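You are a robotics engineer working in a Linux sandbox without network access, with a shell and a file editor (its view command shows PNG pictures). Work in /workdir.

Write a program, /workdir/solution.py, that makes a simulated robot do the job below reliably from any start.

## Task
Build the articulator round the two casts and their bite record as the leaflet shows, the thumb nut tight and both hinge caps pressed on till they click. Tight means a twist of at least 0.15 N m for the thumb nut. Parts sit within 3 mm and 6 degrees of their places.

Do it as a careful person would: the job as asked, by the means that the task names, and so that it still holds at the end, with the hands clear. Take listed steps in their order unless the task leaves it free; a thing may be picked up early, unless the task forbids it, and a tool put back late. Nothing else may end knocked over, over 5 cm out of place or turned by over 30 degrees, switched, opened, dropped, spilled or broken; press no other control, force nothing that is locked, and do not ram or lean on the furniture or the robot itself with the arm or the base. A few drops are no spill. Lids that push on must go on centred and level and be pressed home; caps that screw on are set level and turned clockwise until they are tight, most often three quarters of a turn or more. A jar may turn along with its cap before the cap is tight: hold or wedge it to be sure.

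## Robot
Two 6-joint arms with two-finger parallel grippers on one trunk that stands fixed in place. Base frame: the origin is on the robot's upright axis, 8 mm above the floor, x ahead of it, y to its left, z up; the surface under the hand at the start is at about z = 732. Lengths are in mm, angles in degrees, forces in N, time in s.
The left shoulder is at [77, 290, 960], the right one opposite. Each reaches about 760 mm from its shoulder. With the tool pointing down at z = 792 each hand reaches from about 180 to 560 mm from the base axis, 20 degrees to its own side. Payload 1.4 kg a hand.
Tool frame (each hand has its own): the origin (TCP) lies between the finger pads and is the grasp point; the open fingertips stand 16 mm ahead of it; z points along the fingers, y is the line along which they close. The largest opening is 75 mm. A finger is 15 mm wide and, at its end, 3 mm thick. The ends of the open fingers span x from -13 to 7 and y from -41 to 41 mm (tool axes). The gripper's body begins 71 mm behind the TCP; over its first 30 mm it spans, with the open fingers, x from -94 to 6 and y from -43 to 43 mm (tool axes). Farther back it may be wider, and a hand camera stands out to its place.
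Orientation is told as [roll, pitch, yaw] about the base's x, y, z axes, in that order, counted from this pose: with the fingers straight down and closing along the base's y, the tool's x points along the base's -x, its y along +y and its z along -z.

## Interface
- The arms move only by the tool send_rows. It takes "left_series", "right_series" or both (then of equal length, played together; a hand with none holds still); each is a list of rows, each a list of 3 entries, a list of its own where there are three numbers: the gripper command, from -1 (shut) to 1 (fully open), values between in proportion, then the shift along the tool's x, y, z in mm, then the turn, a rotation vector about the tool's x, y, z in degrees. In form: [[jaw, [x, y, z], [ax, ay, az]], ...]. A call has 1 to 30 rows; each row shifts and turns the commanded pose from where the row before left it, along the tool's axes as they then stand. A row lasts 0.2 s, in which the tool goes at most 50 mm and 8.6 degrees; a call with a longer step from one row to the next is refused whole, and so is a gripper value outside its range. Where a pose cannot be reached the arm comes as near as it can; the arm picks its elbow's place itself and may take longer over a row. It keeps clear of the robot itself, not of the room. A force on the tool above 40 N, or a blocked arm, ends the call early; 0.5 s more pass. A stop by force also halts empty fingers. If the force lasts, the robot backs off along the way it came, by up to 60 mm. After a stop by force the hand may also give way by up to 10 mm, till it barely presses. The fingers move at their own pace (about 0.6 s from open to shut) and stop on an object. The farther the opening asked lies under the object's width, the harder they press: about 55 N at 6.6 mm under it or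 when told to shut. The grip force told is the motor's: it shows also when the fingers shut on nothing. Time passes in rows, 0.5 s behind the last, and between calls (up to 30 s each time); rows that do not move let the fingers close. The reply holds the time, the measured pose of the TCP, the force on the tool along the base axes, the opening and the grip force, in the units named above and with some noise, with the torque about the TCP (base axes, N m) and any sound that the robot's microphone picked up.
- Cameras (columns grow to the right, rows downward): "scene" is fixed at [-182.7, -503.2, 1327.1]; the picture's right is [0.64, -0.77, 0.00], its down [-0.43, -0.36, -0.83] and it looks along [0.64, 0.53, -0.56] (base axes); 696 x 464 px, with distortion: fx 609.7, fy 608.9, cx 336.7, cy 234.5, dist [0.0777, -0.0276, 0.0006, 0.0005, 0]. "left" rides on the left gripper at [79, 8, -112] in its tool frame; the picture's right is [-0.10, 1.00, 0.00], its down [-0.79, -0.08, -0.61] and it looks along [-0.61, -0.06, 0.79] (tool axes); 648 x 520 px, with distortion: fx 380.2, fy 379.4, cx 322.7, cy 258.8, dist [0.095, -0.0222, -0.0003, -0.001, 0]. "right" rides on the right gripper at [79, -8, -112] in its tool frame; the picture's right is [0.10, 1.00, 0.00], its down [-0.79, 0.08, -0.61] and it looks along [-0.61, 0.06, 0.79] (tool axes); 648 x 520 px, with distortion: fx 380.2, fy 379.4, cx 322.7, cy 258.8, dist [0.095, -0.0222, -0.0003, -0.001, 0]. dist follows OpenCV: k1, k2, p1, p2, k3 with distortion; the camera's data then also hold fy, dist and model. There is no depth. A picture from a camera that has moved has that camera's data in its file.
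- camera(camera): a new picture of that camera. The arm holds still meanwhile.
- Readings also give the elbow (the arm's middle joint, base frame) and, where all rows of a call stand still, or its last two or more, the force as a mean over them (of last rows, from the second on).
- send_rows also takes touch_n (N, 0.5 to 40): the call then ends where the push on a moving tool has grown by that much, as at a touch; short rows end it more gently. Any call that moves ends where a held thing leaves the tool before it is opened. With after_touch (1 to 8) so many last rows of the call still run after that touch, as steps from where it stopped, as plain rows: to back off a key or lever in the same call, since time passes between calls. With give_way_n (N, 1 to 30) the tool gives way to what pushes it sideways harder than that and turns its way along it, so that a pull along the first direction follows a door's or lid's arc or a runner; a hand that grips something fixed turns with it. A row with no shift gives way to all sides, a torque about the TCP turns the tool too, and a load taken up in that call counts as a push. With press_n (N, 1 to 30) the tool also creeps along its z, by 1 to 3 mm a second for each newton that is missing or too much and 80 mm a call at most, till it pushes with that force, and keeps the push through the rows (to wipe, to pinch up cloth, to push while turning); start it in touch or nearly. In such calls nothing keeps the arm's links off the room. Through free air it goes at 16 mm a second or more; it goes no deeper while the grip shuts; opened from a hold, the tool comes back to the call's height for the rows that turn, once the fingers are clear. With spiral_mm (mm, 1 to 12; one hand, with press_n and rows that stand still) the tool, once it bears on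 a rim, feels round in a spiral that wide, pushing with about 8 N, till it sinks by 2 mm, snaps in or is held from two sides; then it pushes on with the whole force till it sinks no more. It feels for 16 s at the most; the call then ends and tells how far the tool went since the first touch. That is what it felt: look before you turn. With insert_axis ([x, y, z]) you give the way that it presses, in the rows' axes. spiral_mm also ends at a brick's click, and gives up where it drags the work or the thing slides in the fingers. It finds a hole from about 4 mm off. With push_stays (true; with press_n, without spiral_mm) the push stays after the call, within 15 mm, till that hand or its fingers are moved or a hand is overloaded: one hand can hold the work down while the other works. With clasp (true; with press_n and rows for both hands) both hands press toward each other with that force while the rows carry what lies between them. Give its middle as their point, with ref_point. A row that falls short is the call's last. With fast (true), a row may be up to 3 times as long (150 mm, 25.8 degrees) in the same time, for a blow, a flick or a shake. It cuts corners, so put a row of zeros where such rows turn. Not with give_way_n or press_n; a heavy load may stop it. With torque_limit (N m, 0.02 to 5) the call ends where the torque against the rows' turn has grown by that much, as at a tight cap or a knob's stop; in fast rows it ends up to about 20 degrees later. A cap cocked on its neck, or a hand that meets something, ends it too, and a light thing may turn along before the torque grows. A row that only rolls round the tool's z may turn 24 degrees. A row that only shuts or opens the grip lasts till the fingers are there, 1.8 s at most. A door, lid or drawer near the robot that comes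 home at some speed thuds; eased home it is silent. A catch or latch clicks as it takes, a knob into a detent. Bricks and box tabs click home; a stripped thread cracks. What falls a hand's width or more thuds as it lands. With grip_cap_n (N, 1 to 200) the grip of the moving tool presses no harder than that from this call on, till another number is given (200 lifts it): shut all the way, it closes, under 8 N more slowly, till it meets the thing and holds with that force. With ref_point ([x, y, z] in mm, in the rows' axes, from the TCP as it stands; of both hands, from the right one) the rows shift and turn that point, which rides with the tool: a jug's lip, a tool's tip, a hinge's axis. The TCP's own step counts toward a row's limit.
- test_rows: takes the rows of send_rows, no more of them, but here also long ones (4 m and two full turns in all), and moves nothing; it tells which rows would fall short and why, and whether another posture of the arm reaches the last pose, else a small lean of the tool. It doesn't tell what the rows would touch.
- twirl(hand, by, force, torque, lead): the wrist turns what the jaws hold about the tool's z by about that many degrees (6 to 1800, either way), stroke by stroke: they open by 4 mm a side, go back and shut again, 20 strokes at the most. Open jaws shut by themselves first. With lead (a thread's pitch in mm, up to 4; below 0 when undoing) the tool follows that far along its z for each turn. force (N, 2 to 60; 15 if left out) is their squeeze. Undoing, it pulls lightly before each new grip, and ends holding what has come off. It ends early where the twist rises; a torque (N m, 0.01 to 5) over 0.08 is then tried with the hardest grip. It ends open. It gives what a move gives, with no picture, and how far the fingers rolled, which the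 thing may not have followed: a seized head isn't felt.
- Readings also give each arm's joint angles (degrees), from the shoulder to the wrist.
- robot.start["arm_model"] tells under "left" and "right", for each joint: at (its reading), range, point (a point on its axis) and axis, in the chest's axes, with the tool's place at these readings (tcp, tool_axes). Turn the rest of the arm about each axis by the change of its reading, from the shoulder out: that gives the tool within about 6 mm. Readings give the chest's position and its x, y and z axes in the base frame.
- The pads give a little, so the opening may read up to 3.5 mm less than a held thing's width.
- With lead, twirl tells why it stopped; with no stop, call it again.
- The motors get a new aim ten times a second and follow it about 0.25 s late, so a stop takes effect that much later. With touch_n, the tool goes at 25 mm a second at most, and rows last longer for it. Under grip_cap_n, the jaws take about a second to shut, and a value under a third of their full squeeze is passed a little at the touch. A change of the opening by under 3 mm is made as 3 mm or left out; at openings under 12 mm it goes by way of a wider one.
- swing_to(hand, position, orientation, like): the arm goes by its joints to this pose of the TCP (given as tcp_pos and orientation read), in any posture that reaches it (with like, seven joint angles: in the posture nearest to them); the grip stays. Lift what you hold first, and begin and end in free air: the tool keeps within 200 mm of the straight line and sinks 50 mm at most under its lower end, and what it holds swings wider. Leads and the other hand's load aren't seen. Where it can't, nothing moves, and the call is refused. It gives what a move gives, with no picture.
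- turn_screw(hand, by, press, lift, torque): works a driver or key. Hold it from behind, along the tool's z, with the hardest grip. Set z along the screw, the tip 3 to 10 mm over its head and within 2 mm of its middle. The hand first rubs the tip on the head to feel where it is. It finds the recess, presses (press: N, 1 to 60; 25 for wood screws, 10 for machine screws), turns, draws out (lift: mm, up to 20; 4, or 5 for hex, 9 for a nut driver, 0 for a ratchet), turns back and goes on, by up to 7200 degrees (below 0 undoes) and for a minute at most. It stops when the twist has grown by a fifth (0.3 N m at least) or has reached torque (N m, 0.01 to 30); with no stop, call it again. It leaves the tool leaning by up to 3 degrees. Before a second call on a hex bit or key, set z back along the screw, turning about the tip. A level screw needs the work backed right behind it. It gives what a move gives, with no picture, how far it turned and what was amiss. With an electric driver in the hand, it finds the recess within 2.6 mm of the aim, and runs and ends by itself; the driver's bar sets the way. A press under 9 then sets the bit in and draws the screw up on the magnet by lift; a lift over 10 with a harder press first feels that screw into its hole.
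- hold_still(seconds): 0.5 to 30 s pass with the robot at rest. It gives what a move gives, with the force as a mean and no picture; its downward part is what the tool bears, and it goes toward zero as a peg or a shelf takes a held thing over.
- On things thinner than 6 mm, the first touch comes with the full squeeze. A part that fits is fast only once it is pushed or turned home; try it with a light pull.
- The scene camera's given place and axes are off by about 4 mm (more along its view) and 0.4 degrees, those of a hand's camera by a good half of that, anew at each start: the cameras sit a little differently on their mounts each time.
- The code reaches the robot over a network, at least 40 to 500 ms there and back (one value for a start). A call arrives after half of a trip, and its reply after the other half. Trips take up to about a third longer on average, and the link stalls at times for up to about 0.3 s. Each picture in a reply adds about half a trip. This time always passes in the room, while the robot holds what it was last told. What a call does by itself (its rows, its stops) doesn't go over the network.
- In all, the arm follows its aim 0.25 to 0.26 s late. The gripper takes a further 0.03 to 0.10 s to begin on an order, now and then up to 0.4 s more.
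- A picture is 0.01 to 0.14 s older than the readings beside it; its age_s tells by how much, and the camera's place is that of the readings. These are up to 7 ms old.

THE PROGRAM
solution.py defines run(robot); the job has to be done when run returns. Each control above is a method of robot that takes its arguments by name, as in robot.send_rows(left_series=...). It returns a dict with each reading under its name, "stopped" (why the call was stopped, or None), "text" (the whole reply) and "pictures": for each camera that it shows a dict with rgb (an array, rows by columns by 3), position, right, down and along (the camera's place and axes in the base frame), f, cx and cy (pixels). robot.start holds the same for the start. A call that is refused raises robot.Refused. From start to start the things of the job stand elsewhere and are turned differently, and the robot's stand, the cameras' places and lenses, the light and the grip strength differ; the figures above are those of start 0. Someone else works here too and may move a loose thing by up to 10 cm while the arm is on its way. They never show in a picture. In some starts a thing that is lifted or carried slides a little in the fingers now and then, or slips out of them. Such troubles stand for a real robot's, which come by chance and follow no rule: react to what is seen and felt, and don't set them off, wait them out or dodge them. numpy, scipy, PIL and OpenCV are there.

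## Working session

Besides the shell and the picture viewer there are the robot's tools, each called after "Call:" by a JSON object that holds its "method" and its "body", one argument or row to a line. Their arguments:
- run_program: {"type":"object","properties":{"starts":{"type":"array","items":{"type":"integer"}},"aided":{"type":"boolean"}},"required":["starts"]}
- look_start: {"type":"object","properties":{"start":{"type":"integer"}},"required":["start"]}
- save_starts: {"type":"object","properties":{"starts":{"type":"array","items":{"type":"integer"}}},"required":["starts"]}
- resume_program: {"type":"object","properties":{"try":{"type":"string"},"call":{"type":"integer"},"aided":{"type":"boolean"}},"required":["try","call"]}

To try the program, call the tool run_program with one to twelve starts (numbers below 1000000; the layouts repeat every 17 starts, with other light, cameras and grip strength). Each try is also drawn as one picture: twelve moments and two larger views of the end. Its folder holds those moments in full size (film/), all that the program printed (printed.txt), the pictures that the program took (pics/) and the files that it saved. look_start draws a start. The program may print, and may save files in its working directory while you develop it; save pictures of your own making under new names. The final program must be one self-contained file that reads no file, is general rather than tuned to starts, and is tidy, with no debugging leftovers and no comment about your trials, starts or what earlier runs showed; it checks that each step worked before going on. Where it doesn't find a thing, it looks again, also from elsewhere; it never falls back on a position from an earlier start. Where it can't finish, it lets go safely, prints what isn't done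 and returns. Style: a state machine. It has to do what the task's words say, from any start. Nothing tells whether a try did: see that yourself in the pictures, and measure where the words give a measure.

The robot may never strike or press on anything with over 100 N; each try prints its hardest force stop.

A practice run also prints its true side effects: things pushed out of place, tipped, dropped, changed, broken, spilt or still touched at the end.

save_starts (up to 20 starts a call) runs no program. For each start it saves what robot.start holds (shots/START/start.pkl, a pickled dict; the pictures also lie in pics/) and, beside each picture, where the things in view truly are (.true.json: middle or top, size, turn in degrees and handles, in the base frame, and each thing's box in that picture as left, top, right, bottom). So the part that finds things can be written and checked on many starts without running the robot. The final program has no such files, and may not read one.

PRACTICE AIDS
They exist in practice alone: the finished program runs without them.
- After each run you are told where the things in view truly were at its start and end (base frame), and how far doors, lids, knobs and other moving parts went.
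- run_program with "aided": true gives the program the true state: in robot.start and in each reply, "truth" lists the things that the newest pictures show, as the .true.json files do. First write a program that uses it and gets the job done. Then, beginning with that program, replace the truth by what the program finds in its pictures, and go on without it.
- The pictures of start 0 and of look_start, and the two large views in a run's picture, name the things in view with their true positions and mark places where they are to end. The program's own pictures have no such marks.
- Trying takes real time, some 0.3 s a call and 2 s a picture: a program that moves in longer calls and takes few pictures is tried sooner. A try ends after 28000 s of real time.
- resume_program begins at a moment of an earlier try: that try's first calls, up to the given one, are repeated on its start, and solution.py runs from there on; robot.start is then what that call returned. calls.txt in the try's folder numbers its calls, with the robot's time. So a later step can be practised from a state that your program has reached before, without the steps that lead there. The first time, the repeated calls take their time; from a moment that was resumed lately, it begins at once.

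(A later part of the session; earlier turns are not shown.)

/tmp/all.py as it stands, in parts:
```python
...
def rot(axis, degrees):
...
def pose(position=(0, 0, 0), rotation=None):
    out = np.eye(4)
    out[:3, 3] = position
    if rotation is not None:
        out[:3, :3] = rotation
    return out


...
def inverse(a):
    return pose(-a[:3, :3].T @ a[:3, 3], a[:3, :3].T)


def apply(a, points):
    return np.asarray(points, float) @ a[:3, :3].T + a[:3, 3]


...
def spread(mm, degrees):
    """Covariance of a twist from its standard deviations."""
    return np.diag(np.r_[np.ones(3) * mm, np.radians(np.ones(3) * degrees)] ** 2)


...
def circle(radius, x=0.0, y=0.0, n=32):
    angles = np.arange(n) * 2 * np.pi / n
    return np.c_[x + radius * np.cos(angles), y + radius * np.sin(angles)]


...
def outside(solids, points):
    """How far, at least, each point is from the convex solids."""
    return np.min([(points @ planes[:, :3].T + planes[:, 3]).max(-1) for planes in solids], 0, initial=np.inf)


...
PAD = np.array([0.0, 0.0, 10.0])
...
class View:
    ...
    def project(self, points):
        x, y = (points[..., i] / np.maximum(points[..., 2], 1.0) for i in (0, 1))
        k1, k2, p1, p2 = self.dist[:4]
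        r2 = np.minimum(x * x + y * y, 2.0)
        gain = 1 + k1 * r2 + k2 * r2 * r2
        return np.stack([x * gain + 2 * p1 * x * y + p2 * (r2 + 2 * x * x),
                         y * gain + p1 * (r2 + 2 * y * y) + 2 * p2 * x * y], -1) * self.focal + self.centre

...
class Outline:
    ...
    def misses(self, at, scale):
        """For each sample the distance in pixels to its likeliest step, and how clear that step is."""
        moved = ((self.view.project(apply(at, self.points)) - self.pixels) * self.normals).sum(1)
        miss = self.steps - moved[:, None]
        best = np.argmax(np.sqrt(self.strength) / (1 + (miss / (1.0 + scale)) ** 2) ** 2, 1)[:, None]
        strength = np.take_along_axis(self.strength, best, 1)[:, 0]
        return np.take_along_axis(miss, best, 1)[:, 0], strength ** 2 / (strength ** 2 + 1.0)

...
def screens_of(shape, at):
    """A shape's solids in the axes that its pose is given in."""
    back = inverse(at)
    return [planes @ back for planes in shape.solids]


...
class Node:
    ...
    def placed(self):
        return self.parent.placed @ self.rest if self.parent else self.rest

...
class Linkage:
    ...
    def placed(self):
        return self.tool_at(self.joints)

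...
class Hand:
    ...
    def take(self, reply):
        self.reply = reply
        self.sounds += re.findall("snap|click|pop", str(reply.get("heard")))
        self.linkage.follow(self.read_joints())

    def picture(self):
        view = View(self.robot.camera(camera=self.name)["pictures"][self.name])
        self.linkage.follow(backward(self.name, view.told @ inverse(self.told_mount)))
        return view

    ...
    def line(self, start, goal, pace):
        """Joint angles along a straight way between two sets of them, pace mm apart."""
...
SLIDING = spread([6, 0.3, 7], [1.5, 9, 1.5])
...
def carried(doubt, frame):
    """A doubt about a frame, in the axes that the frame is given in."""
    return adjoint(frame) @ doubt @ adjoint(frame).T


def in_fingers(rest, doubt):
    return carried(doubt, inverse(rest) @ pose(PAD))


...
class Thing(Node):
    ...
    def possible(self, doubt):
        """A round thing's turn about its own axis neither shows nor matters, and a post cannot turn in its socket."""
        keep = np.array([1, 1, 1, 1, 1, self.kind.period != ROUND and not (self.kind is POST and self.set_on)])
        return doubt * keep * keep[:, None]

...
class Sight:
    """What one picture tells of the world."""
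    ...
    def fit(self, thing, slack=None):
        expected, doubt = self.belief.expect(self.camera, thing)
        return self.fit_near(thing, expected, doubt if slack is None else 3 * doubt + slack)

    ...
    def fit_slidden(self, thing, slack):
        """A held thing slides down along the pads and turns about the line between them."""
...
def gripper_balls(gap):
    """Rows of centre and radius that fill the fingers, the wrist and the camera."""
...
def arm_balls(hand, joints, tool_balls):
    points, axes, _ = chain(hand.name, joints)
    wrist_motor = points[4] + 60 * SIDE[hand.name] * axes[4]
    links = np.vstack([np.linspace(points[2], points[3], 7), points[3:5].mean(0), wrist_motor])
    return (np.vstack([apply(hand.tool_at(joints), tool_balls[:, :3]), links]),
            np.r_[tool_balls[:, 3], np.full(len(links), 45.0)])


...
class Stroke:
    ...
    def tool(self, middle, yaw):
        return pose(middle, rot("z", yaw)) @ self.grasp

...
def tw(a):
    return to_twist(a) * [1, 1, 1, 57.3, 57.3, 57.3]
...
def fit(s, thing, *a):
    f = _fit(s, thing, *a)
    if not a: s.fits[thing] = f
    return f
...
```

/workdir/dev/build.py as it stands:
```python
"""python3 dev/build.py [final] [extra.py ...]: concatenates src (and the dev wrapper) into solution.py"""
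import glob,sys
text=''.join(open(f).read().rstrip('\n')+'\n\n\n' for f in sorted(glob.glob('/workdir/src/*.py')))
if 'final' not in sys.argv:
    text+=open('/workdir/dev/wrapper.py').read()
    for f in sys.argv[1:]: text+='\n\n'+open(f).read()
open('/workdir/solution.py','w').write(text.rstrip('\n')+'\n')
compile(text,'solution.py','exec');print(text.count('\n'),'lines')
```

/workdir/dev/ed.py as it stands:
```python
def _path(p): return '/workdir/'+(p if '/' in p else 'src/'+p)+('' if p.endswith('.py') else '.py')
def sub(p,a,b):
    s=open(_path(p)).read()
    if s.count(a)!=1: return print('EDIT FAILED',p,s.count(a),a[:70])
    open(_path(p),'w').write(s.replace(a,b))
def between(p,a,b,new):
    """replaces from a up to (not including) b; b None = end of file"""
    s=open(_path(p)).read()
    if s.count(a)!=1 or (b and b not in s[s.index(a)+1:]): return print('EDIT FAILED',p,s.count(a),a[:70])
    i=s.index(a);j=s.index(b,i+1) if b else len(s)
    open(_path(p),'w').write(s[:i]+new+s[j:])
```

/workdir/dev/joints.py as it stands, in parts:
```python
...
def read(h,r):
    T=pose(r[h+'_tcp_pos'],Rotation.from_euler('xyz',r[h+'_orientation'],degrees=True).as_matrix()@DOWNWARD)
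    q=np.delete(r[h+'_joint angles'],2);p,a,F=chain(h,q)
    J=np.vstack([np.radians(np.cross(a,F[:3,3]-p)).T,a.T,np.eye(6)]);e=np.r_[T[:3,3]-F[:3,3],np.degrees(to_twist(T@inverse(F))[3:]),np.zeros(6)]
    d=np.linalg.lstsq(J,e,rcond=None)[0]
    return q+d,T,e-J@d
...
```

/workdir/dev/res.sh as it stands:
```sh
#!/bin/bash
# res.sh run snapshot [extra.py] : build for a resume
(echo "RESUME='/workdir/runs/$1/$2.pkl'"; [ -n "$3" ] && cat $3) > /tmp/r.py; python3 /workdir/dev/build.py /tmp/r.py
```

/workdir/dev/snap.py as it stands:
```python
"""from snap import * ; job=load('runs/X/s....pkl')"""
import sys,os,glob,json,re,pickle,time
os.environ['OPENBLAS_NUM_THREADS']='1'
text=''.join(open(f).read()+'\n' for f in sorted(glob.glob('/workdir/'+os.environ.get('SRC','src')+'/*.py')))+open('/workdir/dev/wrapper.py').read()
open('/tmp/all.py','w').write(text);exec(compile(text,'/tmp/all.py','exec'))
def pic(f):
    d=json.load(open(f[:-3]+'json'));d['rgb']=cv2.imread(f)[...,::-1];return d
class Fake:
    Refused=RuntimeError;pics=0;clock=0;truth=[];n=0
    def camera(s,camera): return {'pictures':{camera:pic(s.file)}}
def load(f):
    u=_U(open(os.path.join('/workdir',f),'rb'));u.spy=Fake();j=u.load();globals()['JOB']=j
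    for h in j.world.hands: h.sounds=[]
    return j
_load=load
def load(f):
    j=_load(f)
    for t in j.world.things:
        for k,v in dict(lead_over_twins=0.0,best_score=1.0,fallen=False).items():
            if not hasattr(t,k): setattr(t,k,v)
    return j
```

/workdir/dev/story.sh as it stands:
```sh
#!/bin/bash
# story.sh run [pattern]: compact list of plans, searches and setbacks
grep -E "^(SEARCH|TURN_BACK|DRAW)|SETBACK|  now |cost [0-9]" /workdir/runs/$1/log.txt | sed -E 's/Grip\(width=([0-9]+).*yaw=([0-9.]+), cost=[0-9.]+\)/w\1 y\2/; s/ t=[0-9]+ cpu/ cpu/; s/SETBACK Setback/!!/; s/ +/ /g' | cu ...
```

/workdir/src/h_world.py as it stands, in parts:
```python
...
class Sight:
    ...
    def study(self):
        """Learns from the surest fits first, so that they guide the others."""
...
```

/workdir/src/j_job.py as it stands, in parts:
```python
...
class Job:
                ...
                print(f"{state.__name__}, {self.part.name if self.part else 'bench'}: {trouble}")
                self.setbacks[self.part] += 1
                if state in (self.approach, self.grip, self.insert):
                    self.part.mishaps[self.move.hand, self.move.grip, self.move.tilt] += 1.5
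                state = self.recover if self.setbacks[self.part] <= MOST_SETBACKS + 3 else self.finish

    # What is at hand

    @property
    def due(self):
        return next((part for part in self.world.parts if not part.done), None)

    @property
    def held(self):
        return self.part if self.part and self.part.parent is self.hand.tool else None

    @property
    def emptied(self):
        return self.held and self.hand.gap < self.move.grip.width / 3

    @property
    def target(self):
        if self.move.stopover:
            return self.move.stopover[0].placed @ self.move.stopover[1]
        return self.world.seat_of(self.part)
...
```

```bash
cd /workdir && sed -n '/^class Outline/,$p' src/d_view.py; sed -n '/^def nut_shape/,/^def leaflet/p' src/c_parts.py; ls runs/059_start5031/pics | sed -n '185,196p'
```

```text
class Outline:
    """The edges of a shape as they should show in a view, and the steps of colour found across them."""

    def __init__(self, view, shape, at, screens=(), reach=6):
        points, tangents, outward, weight, contour = shape.seen_from(inverse(at)[:3, 3])
        placed = apply(at, points)
        keep = view.inside(view.project(placed)) & (placed[:, 2] > 20)
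        beside = placed + 0.008 * placed[:, 2:] * (outward @ at[:3, :3].T)
        tested = np.vstack([placed - 1.5 * unit(placed), beside - 3.5 * unit(beside)])
        keep &= ~hidden(screens, np.zeros(3), tested).reshape(2, -1).any(0)
        self.view, self.points, self.weight, self.contour = view, points[keep], weight[keep], contour[keep]
        self.seen = weight[contour & keep].sum() / weight[contour].sum()
        self.pixels = view.project(placed[keep])
        along = view.project(apply(at, self.points + 0.5 * tangents[keep])) - self.pixels
        self.normals = unit(along)[:, ::-1] * [1, -1]
        out = view.project(apply(at, self.points + 0.5 * outward[keep])) - self.pixels
        self.normals *= np.where((self.normals * out).sum(1) < 0, -1, 1)[:, None]
        self.length = norm(along) * 2 * shape.spacing
        if reach and len(self.points) > 8:
            self.find_steps(unit(along), reach, shape.colour)

    def find_steps(self, along, reach, colour):
        offsets = np.arange(-reach - 2, reach + 2.01, 0.5)
        line = self.pixels[:, None] + offsets[:, None] * self.normals[:, None]
        profile = sum(self.view.sample(line + k * along[:, None]) for k in (-1.5, 0, 1.5)) / 3
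        step = norm((profile[:, 4:] - profile[:, :-4]) @ VIVID)
        before, here, after = step[:, :-2], step[:, 1:-1], step[:, 2:]
        peak = (here >= before) & (here > after)
        where = offsets[3:-3] + 0.25 * (after - before) / np.maximum(2 * here - before - after, 1e-6)
        contrast = here / (5.0 + 0.02 * profile[:, 3:-3].mean(2))
        strength = np.where(peak, np.clip(contrast - 0.8, 0, None), 0)
        if colour:
            match = self.view.sample(line, self.view.colour(colour))
            change = np.abs(match[:, 6:] - match[:, :-6])
            strength[self.contour] *= (0.1 + 1.5 * change).clip(0, 1)[self.contour]
        best = np.argsort(-strength, 1)[:, :4]
        self.strength = np.take_along_axis(strength, best, 1)
        self.steps = np.where(self.strength > 0, np.take_along_axis(where, best, 1), 99.0)

    def misses(self, at, scale):
        """For each sample the distance in pixels to its likeliest step, and how clear that step is."""
        moved = ((self.view.project(apply(at, self.points)) - self.pixels) * self.normals).sum(1)
        miss = self.steps - moved[:, None]
        best = np.argmax(np.sqrt(self.strength) / (1 + (miss / (1.0 + scale)) ** 2) ** 2, 1)[:, None]
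        strength = np.take_along_axis(self.strength, best, 1)[:, 0]
        return np.take_along_axis(miss, best, 1)[:, 0], strength ** 2 / (strength ** 2 + 1.0)

    def slopes(self, at):
        """Pixels that each sample moves along its normal per unit twist of the shape."""
        placed = apply(at, self.points)
        here = self.view.project(placed)
        slope = np.stack([((self.view.project(placed + 0.1 * at[:3, i]) - here) * self.normals).sum(1) / 0.1
                          for i in range(3)], 1)
        return np.c_[slope, np.cross(self.points, slope)]

    def variants(self, at, doubt):
        """The pixels that the doubt spans, and poses within it that change the outline's form, not just its place."""
        root = np.linalg.cholesky(doubt)
        slopes = self.slopes(at) @ root
        warps = slopes - self.normals @ np.linalg.lstsq(self.normals, slopes, rcond=None)[0]
        _, sizes, modes = np.linalg.svd(warps / np.sqrt(len(warps)), full_matrices=False)
        counts = np.minimum(1.3 * sizes[:3], (4, 2, 1)).astype(int)
        steps = np.array(list(itertools.product(*(np.arange(-n, n + 1) * 2 / size for n, size in zip(counts, sizes)))))
        return np.percentile(norm(slopes), 85), [at @ from_twist(root @ (step @ modes[:3])) for step in steps[norm(steps) < 2.7]]


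class Fit:
    """A shape's pose in a view, from a guess and that guess's covariance (a twist in the shape's axes)."""

    def __init__(self, view, shape, guess, doubt, screens=(), reach=6, start=None):
        self.at = guess if start is None else start
        self.score = self.seen = self.support = self.merit = self.evidence = 0.0
        self.information, self.pull = np.zeros((6, 6)), np.zeros(6)
        prior = np.linalg.inv(doubt)
        scale = reach / 2
        while True:
            self.outline = outline = Outline(view, shape, self.at, screens, max(3, round(2 * scale)))
            if len(outline.points) <= 8:
                return
            slopes = outline.slopes(self.at)
            last = scale < 0.8
            for _ in range(5):
                miss, clear = outline.misses(self.at, scale)
                weight = outline.weight * clear * np.minimum(outline.length, 6) / EDGE_VARIANCE
                weight = weight / (1 + (miss / (1.5 * scale)) ** 2) ** 2
                self.information, pull = slopes.T @ (weight[:, None] * slopes), slopes.T @ (weight * miss)
                trust = min(1.0, 1.0 / scale ** 2)
                step = np.linalg.solve(trust * self.information + prior,
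                                       trust * pull - prior @ to_twist(inverse(guess) @ self.at))
                self.at = self.at @ from_twist(step)
                self.pull = pull - self.information @ step
                scale = max(0.7, scale * 0.85)
            if last:
                break
        miss, clear = outline.misses(self.at, scale)
        share = outline.weight * outline.contour
        self.seen = outline.seen
        self.support = (share * clear * (np.abs(miss) < 1.3)).sum()
        self.score = self.support / max(share.sum(), 1e-6)
        stray = to_twist(inverse(guess) @ self.at)
        matched = clear / (1 + (miss / 1.3) ** 4)
        self.merit = np.average(matched, weights=outline.weight) - 0.002 * min(stray @ prior @ stray, 50)
        telling = np.minimum(matched - CHANCE, 1 - view.sample(outline.pixels[None], view.explained)[0])
        self.evidence = telling @ (np.sqrt(outline.weight) * np.minimum(outline.length, 6))


def screens_of(shape, at):
    """A shape's solids in the axes that its pose is given in."""
    back = inverse(at)
    return [planes @ back for planes in shape.solids]


def slide_scores(view, outline, reach, colour):
    """How well the outline matches the picture's edges and colour, slid up to reach pixels each way in steps of two."""
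    def window(image, pixel):
        x, y = pixel
        return image[y - reach:y + reach + 1:2, x - reach:x + reach + 1:2]

    chosen = np.flatnonzero(outline.contour)
    chosen = chosen[::max(1, len(chosen) // 90)]
    pixels, normals, weight = outline.pixels[chosen] + SEARCH_PAD, outline.normals[chosen], outline.weight[chosen]
    on, inner, outer = (np.round(pixels + k * normals).astype(int) for k in (0, -3, 3))
    score = sum(w * window(view.edges[b], p) for w, b, p in zip(weight, direction_bins(normals), on))
    if colour:
        match = padded(view.colour(colour), 0.3)
        score = 0.5 * score + sum(w * (0.5 * window(match, a) - 0.25 * window(match, b)) for w, a, b in zip(weight, inner, outer))
    return score / weight.sum()


def search(view, shape, guesses, screens=(), reach=24, colour=None, keep=1):
    """Slides each guess over the picture; gives the best (score, pose)."""
    shifts, found = np.arange(-reach, reach + 1, 2), []
    penalty = 0.05 * (shifts[:, None] ** 2 + shifts ** 2) / reach ** 2
    for guess in guesses:
        outline = Outline(view, shape, guess, screens, None)
        if outline.contour.sum() >= 10:
            score = slide_scores(view, outline, reach, colour) - penalty
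            row, column = np.unravel_index(np.argmax(score), score.shape)
            middle = outline.pixels[outline.contour].mean(0)
            before, after = view.rays([middle, middle + [shifts[column], shifts[row]]])
            found.append((float(score[row, column]), from_twist(np.r_[0, 0, 0, np.cross(before, after)]) @ guess))
    return sorted(found, key=lambda item: -item[0])[:keep]
def nut_shape():
    return Shape().prism(circle(12.3), 0, 13.3).hole(circle(11.35), 14.4).hole(circle(3.15, n=16), 14.4, 1)


def cap_shape():
    return Shape(2, "red").prism(circle(13.9), 0, 14.9, 0.6, crease=0).hole(circle(9.2), 0, 1, 0.1, -UP)


def pin_shape():
    shape = Shape().prism(circle(8.9), 94, 114, 0.8, crease=0)
    return shape.prism(circle(4, n=16), 0, 95, top=0, foot=0, side=0.7)


def leaflet_shape():
433_right.json
433_right.png
448_right.json
448_right.png
451_right.json
451_right.png
456_right.json
456_right.png
459_right.json
459_right.png
469_right.json
469_right.png
```

```bash
cd /workdir && cat > dev/liftfit.py <<'E'
"""replays the look after each lift: plain fit against slidden fit"""
from snap import *
def at_look(f):
    run=os.path.dirname(f);n=int(os.path.basename(f)[1:5]);j=load(f)
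    if at_look.run!=run: at_look.run=run;at_look.calls=pickle.load(open(run+'/calls.pkl','rb'))
    calls=at_look.calls
    pics=sorted((p for p in glob.glob(run+'/pics/*.png') if not os.path.basename(p).startswith('000_')),key=lambda p:int(os.path.basename(p).split('_')[0]))
    k=sum(c[0]=='camera' for c in calls[:n])
    for c in calls[n:]:
        if c[0]=='camera': break
        if c[2].get('stopped'): return None
        j.hand.take(c[2])
    j.robot.file=pics[k]
    return j,Sight(j.world,j.hand,j.hand.picture())
at_look.run=None
def slide_of(j,at): return tw(pose(-PAD)@j.hand.camera.rest@at@inverse(j.part.rest)@pose(PAD))
def draw(s,f):
    im=cv2.resize(s.view.rgb[...,::-1],None,fx=4,fy=4,interpolation=cv2.INTER_CUBIC);im=(255*(im/255.)**.7).astype(np.uint8)
    o=f.outline;miss,clear=o.misses(f.at,.7);P=s.view.project(apply(f.at,o.points))
    for p,m,c in zip(P,miss,clear): cv2.circle(im,tuple(int(v) for v in (p+.5)*4),1,(0,255,0) if abs(m)<1.3 and c>.3 else (0,0,255),-1)
    x,y=(P.mean(0)*4).astype(int);return np.ascontiguousarray(cv2.getRectSubPix(im,(520,420),(float(x),float(y)))[::-1,::-1])
E
cat > /tmp/t.py <<'E'
from liftfit import *
j,s=at_look('/workdir/runs/059_start5031/s0416_lift.pkl');p=j.part
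a=s.fit(p,None);b=s.fit_slidden(p,p.possible(in_fingers(p.rest,SLIDING)))
for f in a,b: print(f.score,f.merit,f.seen,slide_of(j,f.at))
cv2.imwrite('/tmp/m.png',np.hstack([draw(s,a),draw(s,b)]))
E
dev/py /tmp/t.py
```

```text
0.5727888521988174 0.5674073352524023 0.8759223316024068 [-0.04  0.11 -0.07 -0.13  1.    0.15]
0.8313088579081863 0.7833445187709084 0.8050208068037823 [-6.25  0.08  8.89  0.4   1.84 -0.46]
```

View /tmp/m.png

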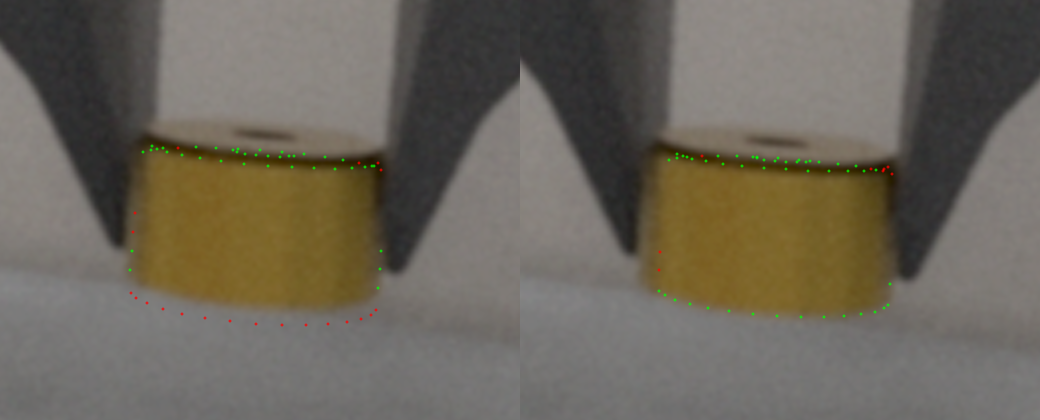

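```bash
cd /workdir && grep -n "SLIDING" src/*; cat > /tmp/t.py <<'E'
from liftfit import *
i,n=map(int,sys.argv[1].split('/'))
def slack(j,s_across):
    d=j.hand.tool.placed[2,:3]*[-1,0,-1];lean=np.degrees(np.arctan2(d[0],d[2]))
    return j.part.possible(in_fingers(j.part.rest,carried(spread([s_across,0.3,8],[1.5,9,1.5]),pose(rotation=rot('y',lean))))),lean
N=0
for run in sorted(glob.glob('/workdir/runs/05[34789]*'))[i::n]:
    for f in sorted(glob.glob(run+'/s*_lift.pkl')):
        r=at_look(f)
        if not r: continue
        j,s=r;p=j.part;N+=1
        a=s.fit(p,None)
        if a.seen<=0.35 or a.merit>0.9: continue
        b=s.fit_slidden(p,p.possible(in_fingers(p.rest,SLIDING)))
        if b.merit<a.merit+0.06: continue
        k,lean=slack(j,2.0);c=s.fit_slidden(p,k)
        def d(x):
            v=slide_of(j,x.at);u=rot('y',-lean)@v[:3];return '%.2f across %5.1f down %5.1f turn %3.0f'%(x.merit,u[0],u[2],v[4])
        print(f[14:-9],'%-14s %3d'%(p.name,j.move.tilt),'%.2f'%a.merit,'|',d(b),'|',d(c),flush=True)
print(N)
E
(dev/py /tmp/t.py 0/2 > /tmp/o0 & dev/py /tmp/t.py 1/2 > /tmp/o1; wait); sort /tmp/o0 /tmp/o1
```

```text
src/h_world.py:13:SLIDING = spread([6, 0.3, 7], [1.5, 9, 1.5])
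src/h_world.py:248:            slack = thing.possible(in_fingers(thing.rest, SLIDING)) if held else thing.slack
src/j_job.py:167:        self.world.belief.loosen(self.part, self.part.possible(in_fingers(self.part.rest, SLIDING / 50)), 1.0)
053_start4002/s0693 left cap        49 0.67 | 0.77 across  -1.3 down   1.6 turn   6 | 0.76 across  -0.8 down   1.5 turn   6
053_start4006/s0256 right post      44 0.81 | 0.87 across  -2.3 down   0.7 turn  -1 | 0.82 across  -1.1 down  -1.0 turn  -0
053_start4006/s0682 left cap        49 0.63 | 0.74 across  -2.2 down   0.9 turn   6 | 0.73 across  -1.4 down   0.8 turn   6
054_start1002/s0734 thumb nut       44 0.74 | 0.86 across   1.9 down  -1.6 turn  -2 | 0.85 across   1.8 down  -1.8 turn  -3
054_start1045/s0378 thumb nut       49 0.81 | 0.87 across  -2.7 down   0.1 turn  -2 | 0.86 across  -1.7 down  -0.1 turn  -2
054_start4002/s0643 left cap        49 0.59 | 0.74 across  -2.4 down   1.7 turn   6 | 0.72 across  -1.1 down   1.4 turn   6
057_start5001/s0221 left post       44 0.76 | 0.83 across  -0.6 down   0.9 turn   0 | 0.82 across  -0.5 down   0.9 turn   0
057_start5002/s0399 arm             24 0.74 | 0.85 across   0.7 down   4.8 turn   0 | 0.85 across   0.7 down   4.8 turn   0
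057_start5002/s0743 left cap        49 0.64 | 0.72 across  -3.7 down   1.6 turn   6 | 0.69 across   1.1 down   0.6 turn   7
057_start5005/s0110 lower cast      24 0.17 | 0.90 across   4.2 down  16.6 turn  -5 | 0.89 across   4.1 down  16.6 turn  -5
057_start5006/s0806 right cap       49 0.67 | 0.77 across  -2.2 down   2.3 turn   6 | 0.74 across  -1.3 down   2.1 turn   7
058_start5012/s0208 left post       36 0.37 | 0.62 across   3.1 down  14.2 turn   8 | 0.62 across   0.9 down  15.7 turn  10
058_start5014/s0140 incisal table   90 0.72 | 0.80 across  -3.3 down   1.1 turn   4 | 0.80 across  -3.0 down   1.0 turn   4
058_start5014/s0516 thumb nut      -24 0.69 | 0.92 across   0.4 down  -5.8 turn  -6 | 0.93 across   0.4 down  -5.9 turn  -6
058_start5016/s0257 left post       36 0.62 | 0.80 across  -0.0 down  22.3 turn  -1 | 0.81 across  -0.0 down  22.3 turn  -1
058_start5016/s0719 right cap       49 0.68 | 0.74 across  -5.3 down   2.2 turn   6 | 0.69 across  -0.9 down   1.3 turn   7
059_start5014/s0497 thumb nut       44 0.74 | 0.86 across  -0.0 down  -1.7 turn  -3 | 0.86 across  -0.0 down  -1.7 turn  -3
059_start5031/s0333 right post      24 0.54 | 0.86 across   0.7 down  22.2 turn   1 | 0.87 across   0.5 down  22.4 turn   1
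059_start5031/s0416 thumb nut       49 0.57 | 0.78 across -10.8 down   1.2 turn   2 | 0.70 across   2.3 down  -0.7 turn   9
212
215
```

```bash
cd /workdir && cat > /tmp/e.py <<'E'
from ed import *
sub('src/h_world.py','SLIDING = spread([6, 0.3, 7], [1.5, 9, 1.5])\n','SLIDING = spread([2, 0.3, 8], [1.5, 9, 1.5])\nCREEPING = spread([0.85, 0.04, 1], [0.2, 1.3, 0.2])\n')
sub('src/h_world.py','slack = thing.possible(in_fingers(thing.rest, SLIDING)) if held else thing.slack','slack = thing.sliding if held else thing.slack')
sub('src/h_world.py','''    @property
    def loose(self):''','''    @property
    def sliding(self):
        """How it may have moved in the fingers: mostly downward."""
        x, _, z = -self.parent.placed[2, :3]
        downward = pose(rotation=rot("y", np.degrees(np.arctan2(x, z))))
        return self.possible(in_fingers(self.rest, carried(SLIDING, downward)))

    @property
    def loose(self):''')
sub('src/j_job.py','SLIDING / 50','CREEPING')
E
dev/py /tmp/e.py; cat > /tmp/t.py <<'E'
from liftfit import *
for f in ('059_start5031/s0416','059_start5031/s0333','057_start5005/s0110'):
    j,s=at_look('/workdir/runs/%s_lift.pkl'%f);p=j.part;r=p.rest;s.study();print(s.confirmed.get(p),tw(pose(-PAD)@p.rest@inverse(r)@pose(PAD)))
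E
dev/py /tmp/t.py; cp -r src bak/src_q; bash dev/res.sh 058_start5014 s0042_choose; sed -n 40,45p runs/058_start5014/calls.txt | cut -c1-150
```

```text
0.7411957280006831 [ 0.98  0.23 -2.17  0.02  9.33 -0.02]
0.9143538404666133 [ 9.37  0.19 20.37  0.01  0.91  0.67]
0.974130073490874 [10.32  0.22 13.7   0.59 -5.33  1.72]
2893 lines
40 90.5 s camera
41 97.6 s send_rows
42 98.0 s camera
43 112.8 s send_rows
44 119.8 s send_rows
45 121.4 s send_rows
```

Call:
{"method": "resume_program", "body": {
  "try": "058_start5014",
  "call": 42,
  "aided": true
}}

```text
start 5014: the program ran to its end; ended at 1884 s after 807 calls; force stops 0; side effects: none; picture: runs/060_start5014/film.png
truly, at the start (base frame, mm): incisal table middle [678.0, -54.0, 749.0], turned 15.0 degrees; mounting plate middle [590.0, -162.0, 748.0], turned -48.0 degrees; yellow lower cast middle [504.0, -100.0, 758.0], turned 129.0 degrees; bite record middle [563.0, -16.0, 744.0], turned 45.0 degrees; green upper cast middle [646.0, -224.0, 769.0], turned -129.0 degrees; fork post middle [393.0, -525.0, 805.0], turned -126.0 degrees; fork post middle [334.0, -606.0, 805.0], turned -126.0 degrees; articulator arm middle [298.0, -416.0, 745.0], turned -121.0 degrees; incisal pin middle [363.0, -567.0, 801.0], turned -126.0 degrees; hinge cap middle [431.0, -633.0, 746.0], turned 174.0 degrees; hinge cap middle [202.0, -519.0, 746.0], turned 32.0 degrees; thumb nut middle [191.0, -672.0, 745.0], turned -29.0 degrees; disinfectant spray bottle trigger middle [138.0, -855.0, 1089.0], turned to -0.0 degrees (shut 0.0, open 20.0); disinfectant spray bottle middle [118.0, -879.0, 1021.0], turned -131.0 degrees; post stand middle [364.0, -566.0, 753.0], turned -126.0 degrees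; articulator frame middle [450.0, -307.0, 752.0], turned -131.0 degrees
truly, at the end (base frame, mm): incisal table middle [403.0, -267.0, 759.0], turned -27.0 degrees; mounting plate middle [457.0, -313.0, 758.0], turned -132.0 degrees; yellow lower cast middle [457.0, -312.0, 781.0], turned -133.0 degrees; bite record middle [455.0, -310.0, 802.0], turned -134.0 degrees; green upper cast middle [457.0, -312.0, 834.0], turned -132.0 degrees; fork post middle [536.0, -308.0, 803.0], turned -131.0 degrees; fork post middle [464.0, -391.0, 803.0], turned -131.0 degrees; articulator arm middle [450.0, -305.0, 846.0], turned -131.0 degrees; incisal pin middle [404.0, -265.0, 821.0], turned -37.0 degrees; hinge cap middle [536.0, -308.0, 861.0], turned -177.0 degrees; hinge cap middle [464.0, -391.0, 861.0], turned 110.0 degrees; thumb nut middle [458.0, -312.0, 859.0], turned -126.0 degrees; articulator frame middle [450.0, -307.0, 752.0], turned -131.0 degrees; post stand middle [363.0, -565.0, 753.0], turned -126.0 degrees; articulator leaflet middle [640.0, -470.0, 871.0], turned -131.0 degrees
truly, parts that move: disinfectant spray bottle trigger turns from 0 (shut) to 20 (open) degrees: -0 at the start, -0 to -0 on the way, -0 at the end
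grip, incisal table: the fingers do not get round it
approach, mounting plate: it is no longer there
the thumb nut stands against a twist of 0.66 N m
the left cap has clicked
the right cap has clicked
calls 849 pics 154 clock 1884 cpu 161
```

```bash
cd /workdir && bash dev/story.sh 060_start5014 | cut -c1-600; sed -n '/^APPROACH incisal table/,/^RECOVER/p' runs/060_start5014/log.txt | head -24| cut -c1-200; grep -B8 -A22 "no longer there" runs/060_start5014/log.txt | cut -c1-160 | grep -v follow; python3 dev/near.py 060; grep -A14 "^    frame True" runs/058_start5014/log.txt | head -17
```

```text
 touch right cost 4.2 lean 48 [ 6.95 -39.39 0. ]| bite record left w59 y180.0 tilt 36 cost 9.2 stopover| incisal table right w30 y0.0 tilt 51 cost 9.3 | !!('the fingers do not get round it')| incisal table right w30 y0.0 tilt 54 cost 9.9 | mounting plate right w54 y0.0 tilt 24 cost 1.0 | !!('it is no longer there')|SEARCH mounting plate #137 cpu=32| now True [ 541.32 -214.7 745.18] tilt 0| mounting plate right w54 y0.0 tilt 12 cost 0.5 | lower cast right w57 y90 tilt 0 cost 2.1 | bite record right w59 y0.0 tilt 0 cost 1.6 | upper cast right w58 y0.0 tilt 44 cost 3.8 | left post right w18 y0.0 
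APPROACH incisal table #74 t=182 cpu=20
    follow #75 l 3 [ 421. -129.  830.] q [ 47.  53.  64.  33.  67. -38.] err [-0.01 -0.74  0.49 -0.77  0.08 -0.06] load [-0.06  0.16 -0.58  0.37 -0.03 -0.08] fr [0.26 1.49 0.69 0.7  0.72 0.53]
    follow #76 l 26 [ 317.  400. 1016.] q [-20. -13. 108.  60.  90.  -0.] err [-0.01 -0.27  0.49 -0.03  0.21 -0.19] load [-0.05  0.31 -0.85  0.39 -0.14  0.03] fr [0.26 0.85 0.77 0.68 0.69 0.49]
    jaws #77 (46.0,) 46.00 0.0 F [ 0.9 -0.5  1. ]
    follow #78 r 25 [672. -49. 826.] q [ 26.  67.  46.  19. 112.  18.] err [-0.05 -1.51  2.76 -1.47 -0.25 -0.13] load [ 0.15  0.3  -0.47  0.38  0.09  0.22] fr [0.27 1.51 0.99 1.02 0.68 0.58]
    follow #79 r 3 [671. -49. 786.] q [ 26.  72.  46.  16. 112.  18.] err [ 0.02 -0.31  0.98  0.02 -0.17  0.06] load [ 0.15  0.47 -0.47  0.37  0.09  0.22] fr [0.27 1.57 0.97 1.02 0.68 0.58]
  look #80 p8 r 0.3s itab 82/100
      surprise incisal table [-0.91  0.99 -0.5   0.07  0.12  0.02]
GRIP incisal table #80 t=206 cpu=21
    creep #81 [ 1.6  4.3  0.2  0.3 -0.5  0.1] -> [ 0.4  1.8  2.9  0.3 -0.3 -0. ] dq [ 0.2   0.93 -1.05 -0.11  0.17  0.  ] F [-0.8 -1.  -0.4]
    follow #82 r 4 [672. -45. 764.] q [ 27.  75.  45.  13. 113.  19.] err [ 0.11 -0.13  0.04  0.32  0.01  0.17] load [ 0.18  0.44 -0.44  0.16  0.09  0.17] fr [0.28 1.57 0.96 1.06 0.68 0.56]
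  look #83 p9 r 0.3s itab 76/100
      surprise incisal table [-0.45 -0.07  0.03 -0.    0.09  0.05]
    creep #84 [ 1.1 -0.9 -4.7  0.  -0.2  0.1] -> [-0.6 -1.6 -0.5 -0.2  0.4  0.1] dq [ 0.06  0.8  -0.15 -1.18  0.13  0.04] F [-2.9 -2.4  1.2]
    creep #85 [-0.6 -1.6 -0.5 -0.2  0.4  0.1] -> [ 1.1 -0.1  1.   0.2 -0.1  0.3] dq [ 0.   -0.08  0.04  0.67  0.21  0.02] F [-2.9 -1.3  0.7]
    creep #86 [ 1.1 -0.1  1.   0.2 -0.1  0.3] -> [-0.7 -1.  -0.5 -0.1  0.4  0.3] dq [-0.01  0.03  0.   -0.66  0.   -0.02] F [ 0.2  0.7 -0.7]
    creep #87 [-0.7 -1.  -0.5 -0.1  0.4  0.3] -> [ 1.7  0.1  2.2  0.2 -0.2  0.3] dq [-0.01 -0.03  0.24  0.48 -0.   -0.05] F [-1.  -1.4 -0.5]
    creep #88 [ 1.7  0.1  2.2  0.2 -0.2  0.3] -> [ 1.5  0.   2.2  0.2 -0.1  0.3] dq [-0.01 -0.01  0.03 -0.15  0.01  0.05] F [-2.4 -1.3  0.6]
    creep #89 [ 1.5  0.   2.2  0.2 -0.1  0.3] -> [-3.3 -2.4 -5.1 -0.3  0.9  0.3] dq [ 0.01  0.05 -1.06 -0.17 -0.02  0.01] F [-1.4 -1.6  0.8]
  SETBACK Setback('the fingers do not get round it')
RECOVER incisal table #89 t=225 cpu=21
APPROACH incisal table #94 t=235 cpu=23
    jaws #95 (46.0,) 46.00 0.1 F [-1.7 -1.2 -1.6]
    follow #96 r 7 [670. -43. 824.] q [ 27.  66.  50.  15. 113.  17.] err [ 0.05  0.7  -0.33  0.57  0.07  0.2 ] load [ 0.05 -0.2   0.03 -0.4   0.11 -0.02] fr [0.25 1.51 0.88 1.12 0.71 0.57]
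PLAN mounting plate #131 t=318 cpu=31
    mounting plate right Grip(width=54, level=14, low=10.5, x=0.0, yaw=0.0, cost=0.0) tilt 24 cost 1.0 
APPROACH mounting plate #131 t=318 cpu=31
    jaws #132 (70.0,) 70.30 0.0 F [-0.9 -1.   0.2]
  look #136 p18 r 0.7s !mpla 0/100, lcas 89/54, ucas 59/81
  SETBACK Setback('it is no longer there')
RECOVER mounting plate #136 t=332 cpu=32
LOOK_AGAIN mounting plate #137 t=336 cpu=32
CHOOSE mounting plate #137 t=336 cpu=32
SEARCH mounting plate #137 t=336 cpu=32
    jaws #138 (75.0,) 75.00 0.1 F [-0.3  0.3  0.3]
  look #141 p19 r 0.8s ffra 93/44, llea 93/30, lcas 97/97, ucas 65/100, +mpla 98/100
      surprise frame [-0.38  0.84 -0.14  0.1   0.03  0.04]
      surprise mounting plate [76.96  9.47  0.09 -0.05  0.1  -0.34]
    now True [ 541.32 -214.7   745.18] tilt 0
CHOOSE mounting plate #141 t=344 cpu=33
LOOK_AHEAD mounting plate #141 t=344 cpu=33
PLAN mounting plate #141 t=344 cpu=34
    mounting plate right Grip(width=54, level=14, low=10.5, x=0.0, yaw=0.0, cost=0.0) tilt 12 cost 0.5 
APPROACH mounting plate #141 t=344 cpu=34
    jaws #142 (70.0,) 70.10 0.0 F [2.4 1.3 0.9]
  look #145 p20 r 0.5s mpla 97/100, lcas 94/74, brec 94/29, ucas 53/53
      surprise mounting plate [ 0.43 -0.01  0.12 -0.08  0.06  0.01]
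GRIP mounting plate #145 t=355 cpu=34
    frame True False [ 452.5 -300.   751.5] -130.6 0.1
    leaflet True False [ 641.5 -463.   865.9] -130.2 0.0
    stand True False [ 366.  -559.1  751. ] 54.0 0.1
    incisal table True False [681.  -46.  746.8] -90.0 0.0
    mounting plate True False [ 592.2 -155.   745.8] 132.3 0.0
    lower cast True False [505.9 -92.7 755.4] 128.6 0.0
    bite record True False [565.3  -8.  741.3] 44.7 0.0
    upper cast True False [ 648.4 -216.8  765.6] -129.4 0.0
    left post True False [ 395.6 -518.6  801.8] -126.7 0.1
    right post True False [ 336.8 -599.5  801.9] -125.9 0.1
    arm True False [ 300.9 -410.8  742.1] -120.7 0.1
    thumb nut True False [ 192.2 -667.7  742.6] -89.8 0.0
    left cap True False [ 434.  -627.3  743.4] -90.0 0.0
    right cap True False [ 203.4 -514.6  743.4] -90.0 0.0
    incisal pin True False [ 365.9 -561.9  798. ] -126.0 2.8
--
    frame True False [ 452.8 -299.   750.7] -130.7 0.5Traceback (most recent call last):
  File "/workdir/dev/near.py", line 28, in <module>
    st=[s for m,s in states if m<n][-1]
       ~~~~~~~~~~~~~~~~~~~~~~~~~~~~^^^^
IndexError: list index out of range
```

```bash
cd /workdir; sed -n '/^APPROACH incisal table #94/,/^APPROACH mounting plate #131/p' runs/060_start5014/log.txt | grep -v creep | cut -c1-130; for r in runs/05[4-8]* runs/03[0-7]*; do [ -f $r/log.txt ] && grep -A16 "no longer there" $r/log.txt | grep -E "surprise" | awk -v r=$r '{l=$0; gsub(/[\[\]]/," "); n=NF; if ($(n-5)^2+$(n-4)^2>225) print r, l}'; done; cat > /tmp/t.py <<'E'
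from snap import *
run='/workdir/runs/060_start5014/'
j=load(sorted(glob.glob(run+'s009*_choose.pkl'))[0]);w=j.world;p=w.named['mounting plate']
calls=pickle.load(open(run+'calls.pkl','rb'));S=screens_of(p.shape,p.placed);h=w.right;last=None
for n,c in enumerate(calls,43):
    if 94<=n<=136 and c[0]!='camera':
        q=np.delete(c[2]['right_joint angles'],2)
        if last is not None:
            way=h.line(last,q,5);cl=min((outside(S,b[0])-b[1]).min() for b in (arm_balls(h,x,gripper_balls(round(c[2]['right_finger_gap']))) for x in way))
            if cl<60: print(n,'clearance to plate %.0f'%cl,c[2]['right_ft_force'])
        last=q
E
dev/py /tmp/t.py
```

```text
APPROACH incisal table #94 t=235 cpu=23
    jaws #95 (46.0,) 46.00 0.1 F [-1.7 -1.2 -1.6]
    follow #96 r 7 [670. -43. 824.] q [ 27.  66.  50.  15. 113.  17.] err [ 0.05  0.7  -0.33  0.57  0.07  0.2 ] load [ 0.05 -0.2  
    follow #97 r 3 [671. -43. 789.] q [ 27.  69.  53.   8. 113.  18.] err [ 0.15 -0.27  0.45 -0.06  0.08  0.3 ] load [ 0.05 -0.05 
  look #98 p11 r 0.3s itab 79/100
      surprise incisal table [-0.41 -0.84 -0.52 -0.07  0.13 -0.02]
GRIP incisal table #98 t=246 cpu=24
    follow #100 r 5 [674. -45. 763.] q [ 27.  73.  52.   4. 114.  17.] err [ 0.06  0.16  0.13 -0.71  0.06 -0.12] load [ 0.03 -0.05
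  look #101 p12 r 0.4s itab 73/100
      surprise incisal table [-0.3   0.35  0.68  0.04  0.06  0.03]
    jaws #103 (0, 25.0) 30.40 22.6 F [-1.4  0.2  0.1]
LIFT incisal table #103 t=258 cpu=24
    follow #104 r 5 [672. -46. 783.] q [ 27.  70.  53.   7. 113.  17.] err [ 0.    0.17 -0.01  0.11 -0.02 -0.01] load [ 0.03 -0.07
  look #105 p13 r 0.5s itab 76/95
      surprise incisal table [-0.49  0.26  0.68  0.41  1.09 -0.  ]
      to target [ 72.29 339.77  12.81  -0.37   1.56  42.51]
CARRY incisal table #105 t=261 cpu=25
BRING incisal table #105 t=261 cpu=25
    follow #106 r 4 [672. -47. 836.] q [ 27.  65.  49.  16. 113.  17.] err [-0.1   0.53 -0.77  0.44 -0.08 -0.04] load [ 0.03 -0.36
    follow #107 r 16 [ 395. -253.  837.] q [ 25.  12. 137.   6. 140.  57.] err [ 0.26 -0.63  0.58  0.26 -0.2   0.12] load [-0.11 -
    follow #108 r 4 [ 399. -251.  792.] q [ 25.  22. 139.  -6. 140.  57.] err [ 0.25  0.18 -0.13 -0.18 -0.11  0.1 ] load [-0.11 -0
  look #109 p14 r 1.3s ffra 93/87, llea 84/50, ssta 92/23, itab 86/95, ucas 72/93, lpos 90/83, aarm 75/35, ipin 98/41
      surprise frame [-0.4   0.26  0.26 -0.25  0.17 -0.45]
      surprise incisal table [-1.55  0.02  0.21 -0.2  -0.19 -0.02]
      to target [-2.7   1.41 21.55  0.22 -0.28  0.78]
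INSERT incisal table #109 t=272 cpu=26
  look #112 p15 r 1.3s ffra 90/79, llea 79/48, ssta 98/20, itab 77/95, ucas 67/93, lpos 89/83, aarm 77/33, ipin 97/42
      surprise frame [-0.52 -0.29 -0.44 -0.08  0.1  -0.04]
      surprise incisal table [-0.82  0.05 -0.11  0.09  1.1  -0.01]
      to target [ 0.24  3.83 10.54  1.35  0.43  0.13]
  look #128 p16 r 1.2s ffra 95/75, llea 79/47, itab 89/62, ucas 87/85, lpos 92/87, aarm 73/36, ipin 97/54
      surprise frame [-0.42  0.12 -0.29 -0.07  0.05  0.03]
      surprise incisal table [ 0.14  0.02 -0.16  0.04 -0.17  0.  ]
      to target [ 0.63 -0.06  0.16 -0.03 -0.26  0.09]
TRUE_UP incisal table #128 t=312 cpu=29
RELEASE incisal table #128 t=312 cpu=29
    jaws #129 (46.0,) 46.20 0.0 F [-0.7 -0.7 -0.7]
    follow #130 r 6 [ 401. -255.  801.] q [ 25.  21. 139.  -4. 141.  57.] err [ 0.01 -0.14  0.17 -0.29 -0.06 -0.17] load [ 0.06  0
VERIFY incisal table #130 t=318 cpu=29
  look #131 p17 r 0.9s ffra 91/95, llea 84/51, ssta 98/27, itab 98/79, ucas 75/80, lpos 89/83, aarm 71/36, ipin 97/68
      surprise frame [ 0.02  0.31  0.4  -0.02 -0.03  0.06]
      surprise incisal table [-0.21  0.25  0.39 -0.09  0.26  0.06]
    seat error [ 0.41 -0.05  0.18 -0.1   0.03  0.09]
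CHOOSE incisal table #131 t=318 cpu=30
LOOK_AHEAD mounting plate #131 t=318 cpu=30
PLAN mounting plate #131 t=318 cpu=31
    mounting plate right Grip(width=54, level=14, low=10.5, x=0.0, yaw=0.0, cost=0.0) tilt 24 cost 1.0 
APPROACH mounting plate #131 t=318 cpu=31
runs/057_start5000       surprise incisal table [ 23.52 -75.57   1.14  -0.17   0.01  -0.1 ]
runs/057_start5009       surprise thumb nut [-66.75 -10.57   1.08  -0.15   0.    -0.23]
runs/058_start5010       surprise left cap [ 23.87 -98.37  -0.4    0.02   0.13  -0.11]
runs/058_start5019       surprise arm [-26.76 -92.08   0.17   0.07  -0.    -7.32]
runs/030_start22       surprise arm [-41.66  33.14   1.1   -0.24  -0.22   1.07]
runs/031_start40       surprise thumb nut [-41.24 -33.17  -0.31   0.07  -0.23  -0.07]
97 clearance to plate 54 [-1.1, -0.3, -0.2]
99 clearance to plate 54 [-3.0, -2.0, 0.1]
100 clearance to plate 36 [-1.0, -0.7, -0.1]
102 clearance to plate 36 [-3.3, -0.6, 1.0]
103 clearance to plate 41 [-1.4, 0.2, 0.1]
104 clearance to plate 41 [-0.1, 1.2, -0.5]
106 clearance to plate 53 [1.7, 1.1, -0.7]
134 clearance to plate 54 [-2.4, -0.6, -0.1]
135 clearance to plate 23 [1.9, 1.1, 1.0]
```

```bash
cd /workdir && diff -rq src bak/src_q; python3 dev/build.py final && cp solution.py bak/solution_final_q.py; awk 'length>130{print FNR" "length}' solution.py; grep -n -i -E "open\(|truth|pickle|imwrite|start ?[0-9]|trial|debug|TODO|earlier run" solution.py; python3 - <<'E'
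import ast,re,collections
s=open('/workdir/solution.py').read();t=ast.parse(s)
words=collections.Counter(re.findall(r'\w+',s))
defs=[n.name for n in ast.walk(t) if isinstance(n,(ast.FunctionDef,ast.ClassDef))]
defs+=[x.id for n in t.body if isinstance(n,ast.Assign) for g in n.targets for x in ast.walk(g) if isinstance(x,ast.Name)]
defs+=[(a.asname or a.name) for n in t.body if isinstance(n,(ast.Import,ast.ImportFrom)) for a in n.names]
print('unused:',[d for d in defs if words[d]<2])
for f in ast.walk(t):
    if isinstance(f,ast.FunctionDef):
        st={x.id for x in ast.walk(f) if isinstance(x,ast.Name) and isinstance(x.ctx,ast.Store)}|{a.arg for a in f.args.args}
        ld={x.id for x in ast.walk(f) if isinstance(x,ast.Name) and isinstance(x.ctx,ast.Load)}
        u=st-ld-{'_','self'}
        if u: print('unused local',f.name,u)
import importlib.util,builtins
spec=importlib.util.spec_from_file_location('solution','/workdir/solution.py');m=importlib.util.module_from_spec(spec);import sys;sys.modules['solution']=m;spec.loader.exec_module(m)
allst={x.id for x in ast.walk(t) if isinstance(x,ast.Name) and isinstance(x.ctx,ast.Store)}|{a.arg for a in ast.walk(t) if isinstance(a,ast.arg)}|set(defs)
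print('undefined:',{x.id for x in ast.walk(t) if isinstance(x,ast.Name) and x.id not in allst and not hasattr(builtins,x.id)})
E
sed -n 1,40p solution.py; rm -rf __pycache__
```

```text
2761 lines
1608:    def in_the_open(self, positions):
1633:        lines = lines[(lengths > 30) & (lengths < 2 * self.shape.radius) & self.in_the_open(lines.mean(1))]
1669:        possible = self.borne(node.placed, 5.5) and self.in_the_open(apply(node.placed, self.shape.middle))
unused: []
undefined: {'trouble'}
"""Builds the articulator in the leaflet's order, with the thumb nut tight and both hinge caps clicked on.

The edges of each part's shape are fitted to the pictures of the hands' cameras. One filter joins these fits into
the poses of all things and the errors of both arms, and a planner picks the hand, the grasp and the way from them.
The state machine is the class Job at the end of the file:

    prepare > survey > choose > ... > inspect > finish
    each part:  choose > look_ahead > plan > approach > grip > lift > carry > bring > insert > true_up > release > verify
    thumb nut:  choose > reach_nut > grip_nut > straighten_cast > tighten > open_nut > grip_nut ... > centre_arm
    hinge caps: choose > press > check_cap
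    no grasp:   plan > make_room > draw
    setbacks:   recover > carry or turn_back while the part is held, else look_again > choose > search
"""

import collections
import contextlib
import functools
import itertools
import re
from dataclasses import dataclass, replace

import cv2
import numpy as np
from scipy.spatial import ConvexHull
from scipy.spatial.distance import cdist
from scipy.spatial.transform import Rotation

# ---------------------------------------------------------------------------
# Poses are 4 x 4 matrices in mm; angles are in degrees, twists in mm and rad
# ---------------------------------------------------------------------------

UP = np.array([0.0, 0.0, 1.0])
DOWNWARD = np.diag([-1.0, 1.0, -1.0])


def rot(axis, degrees):
    c, s = np.cos(np.radians(degrees)), np.sin(np.radians(degrees))
    if axis == "x":
        return np.array([[1, 0, 0], [0, c, -s], [0, s, c]])
    if axis == "y":
```

```bash
cd /workdir && sed -i 's/    no grasp:   plan > make_room > draw$/    no grasp:   plan > make_room > draw or clear_away/' src/a_geometry.py && cp src/* bak/src_q/ && python3 dev/build.py final && cp solution.py bak/solution_final_q.py && sed -n 11p solution.py && md5sum solution.py
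```

```text
2761 lines
    no grasp:   plan > make_room > draw or clear_away
66079497e086c75f0e650a4f495cb76a  solution.py
```

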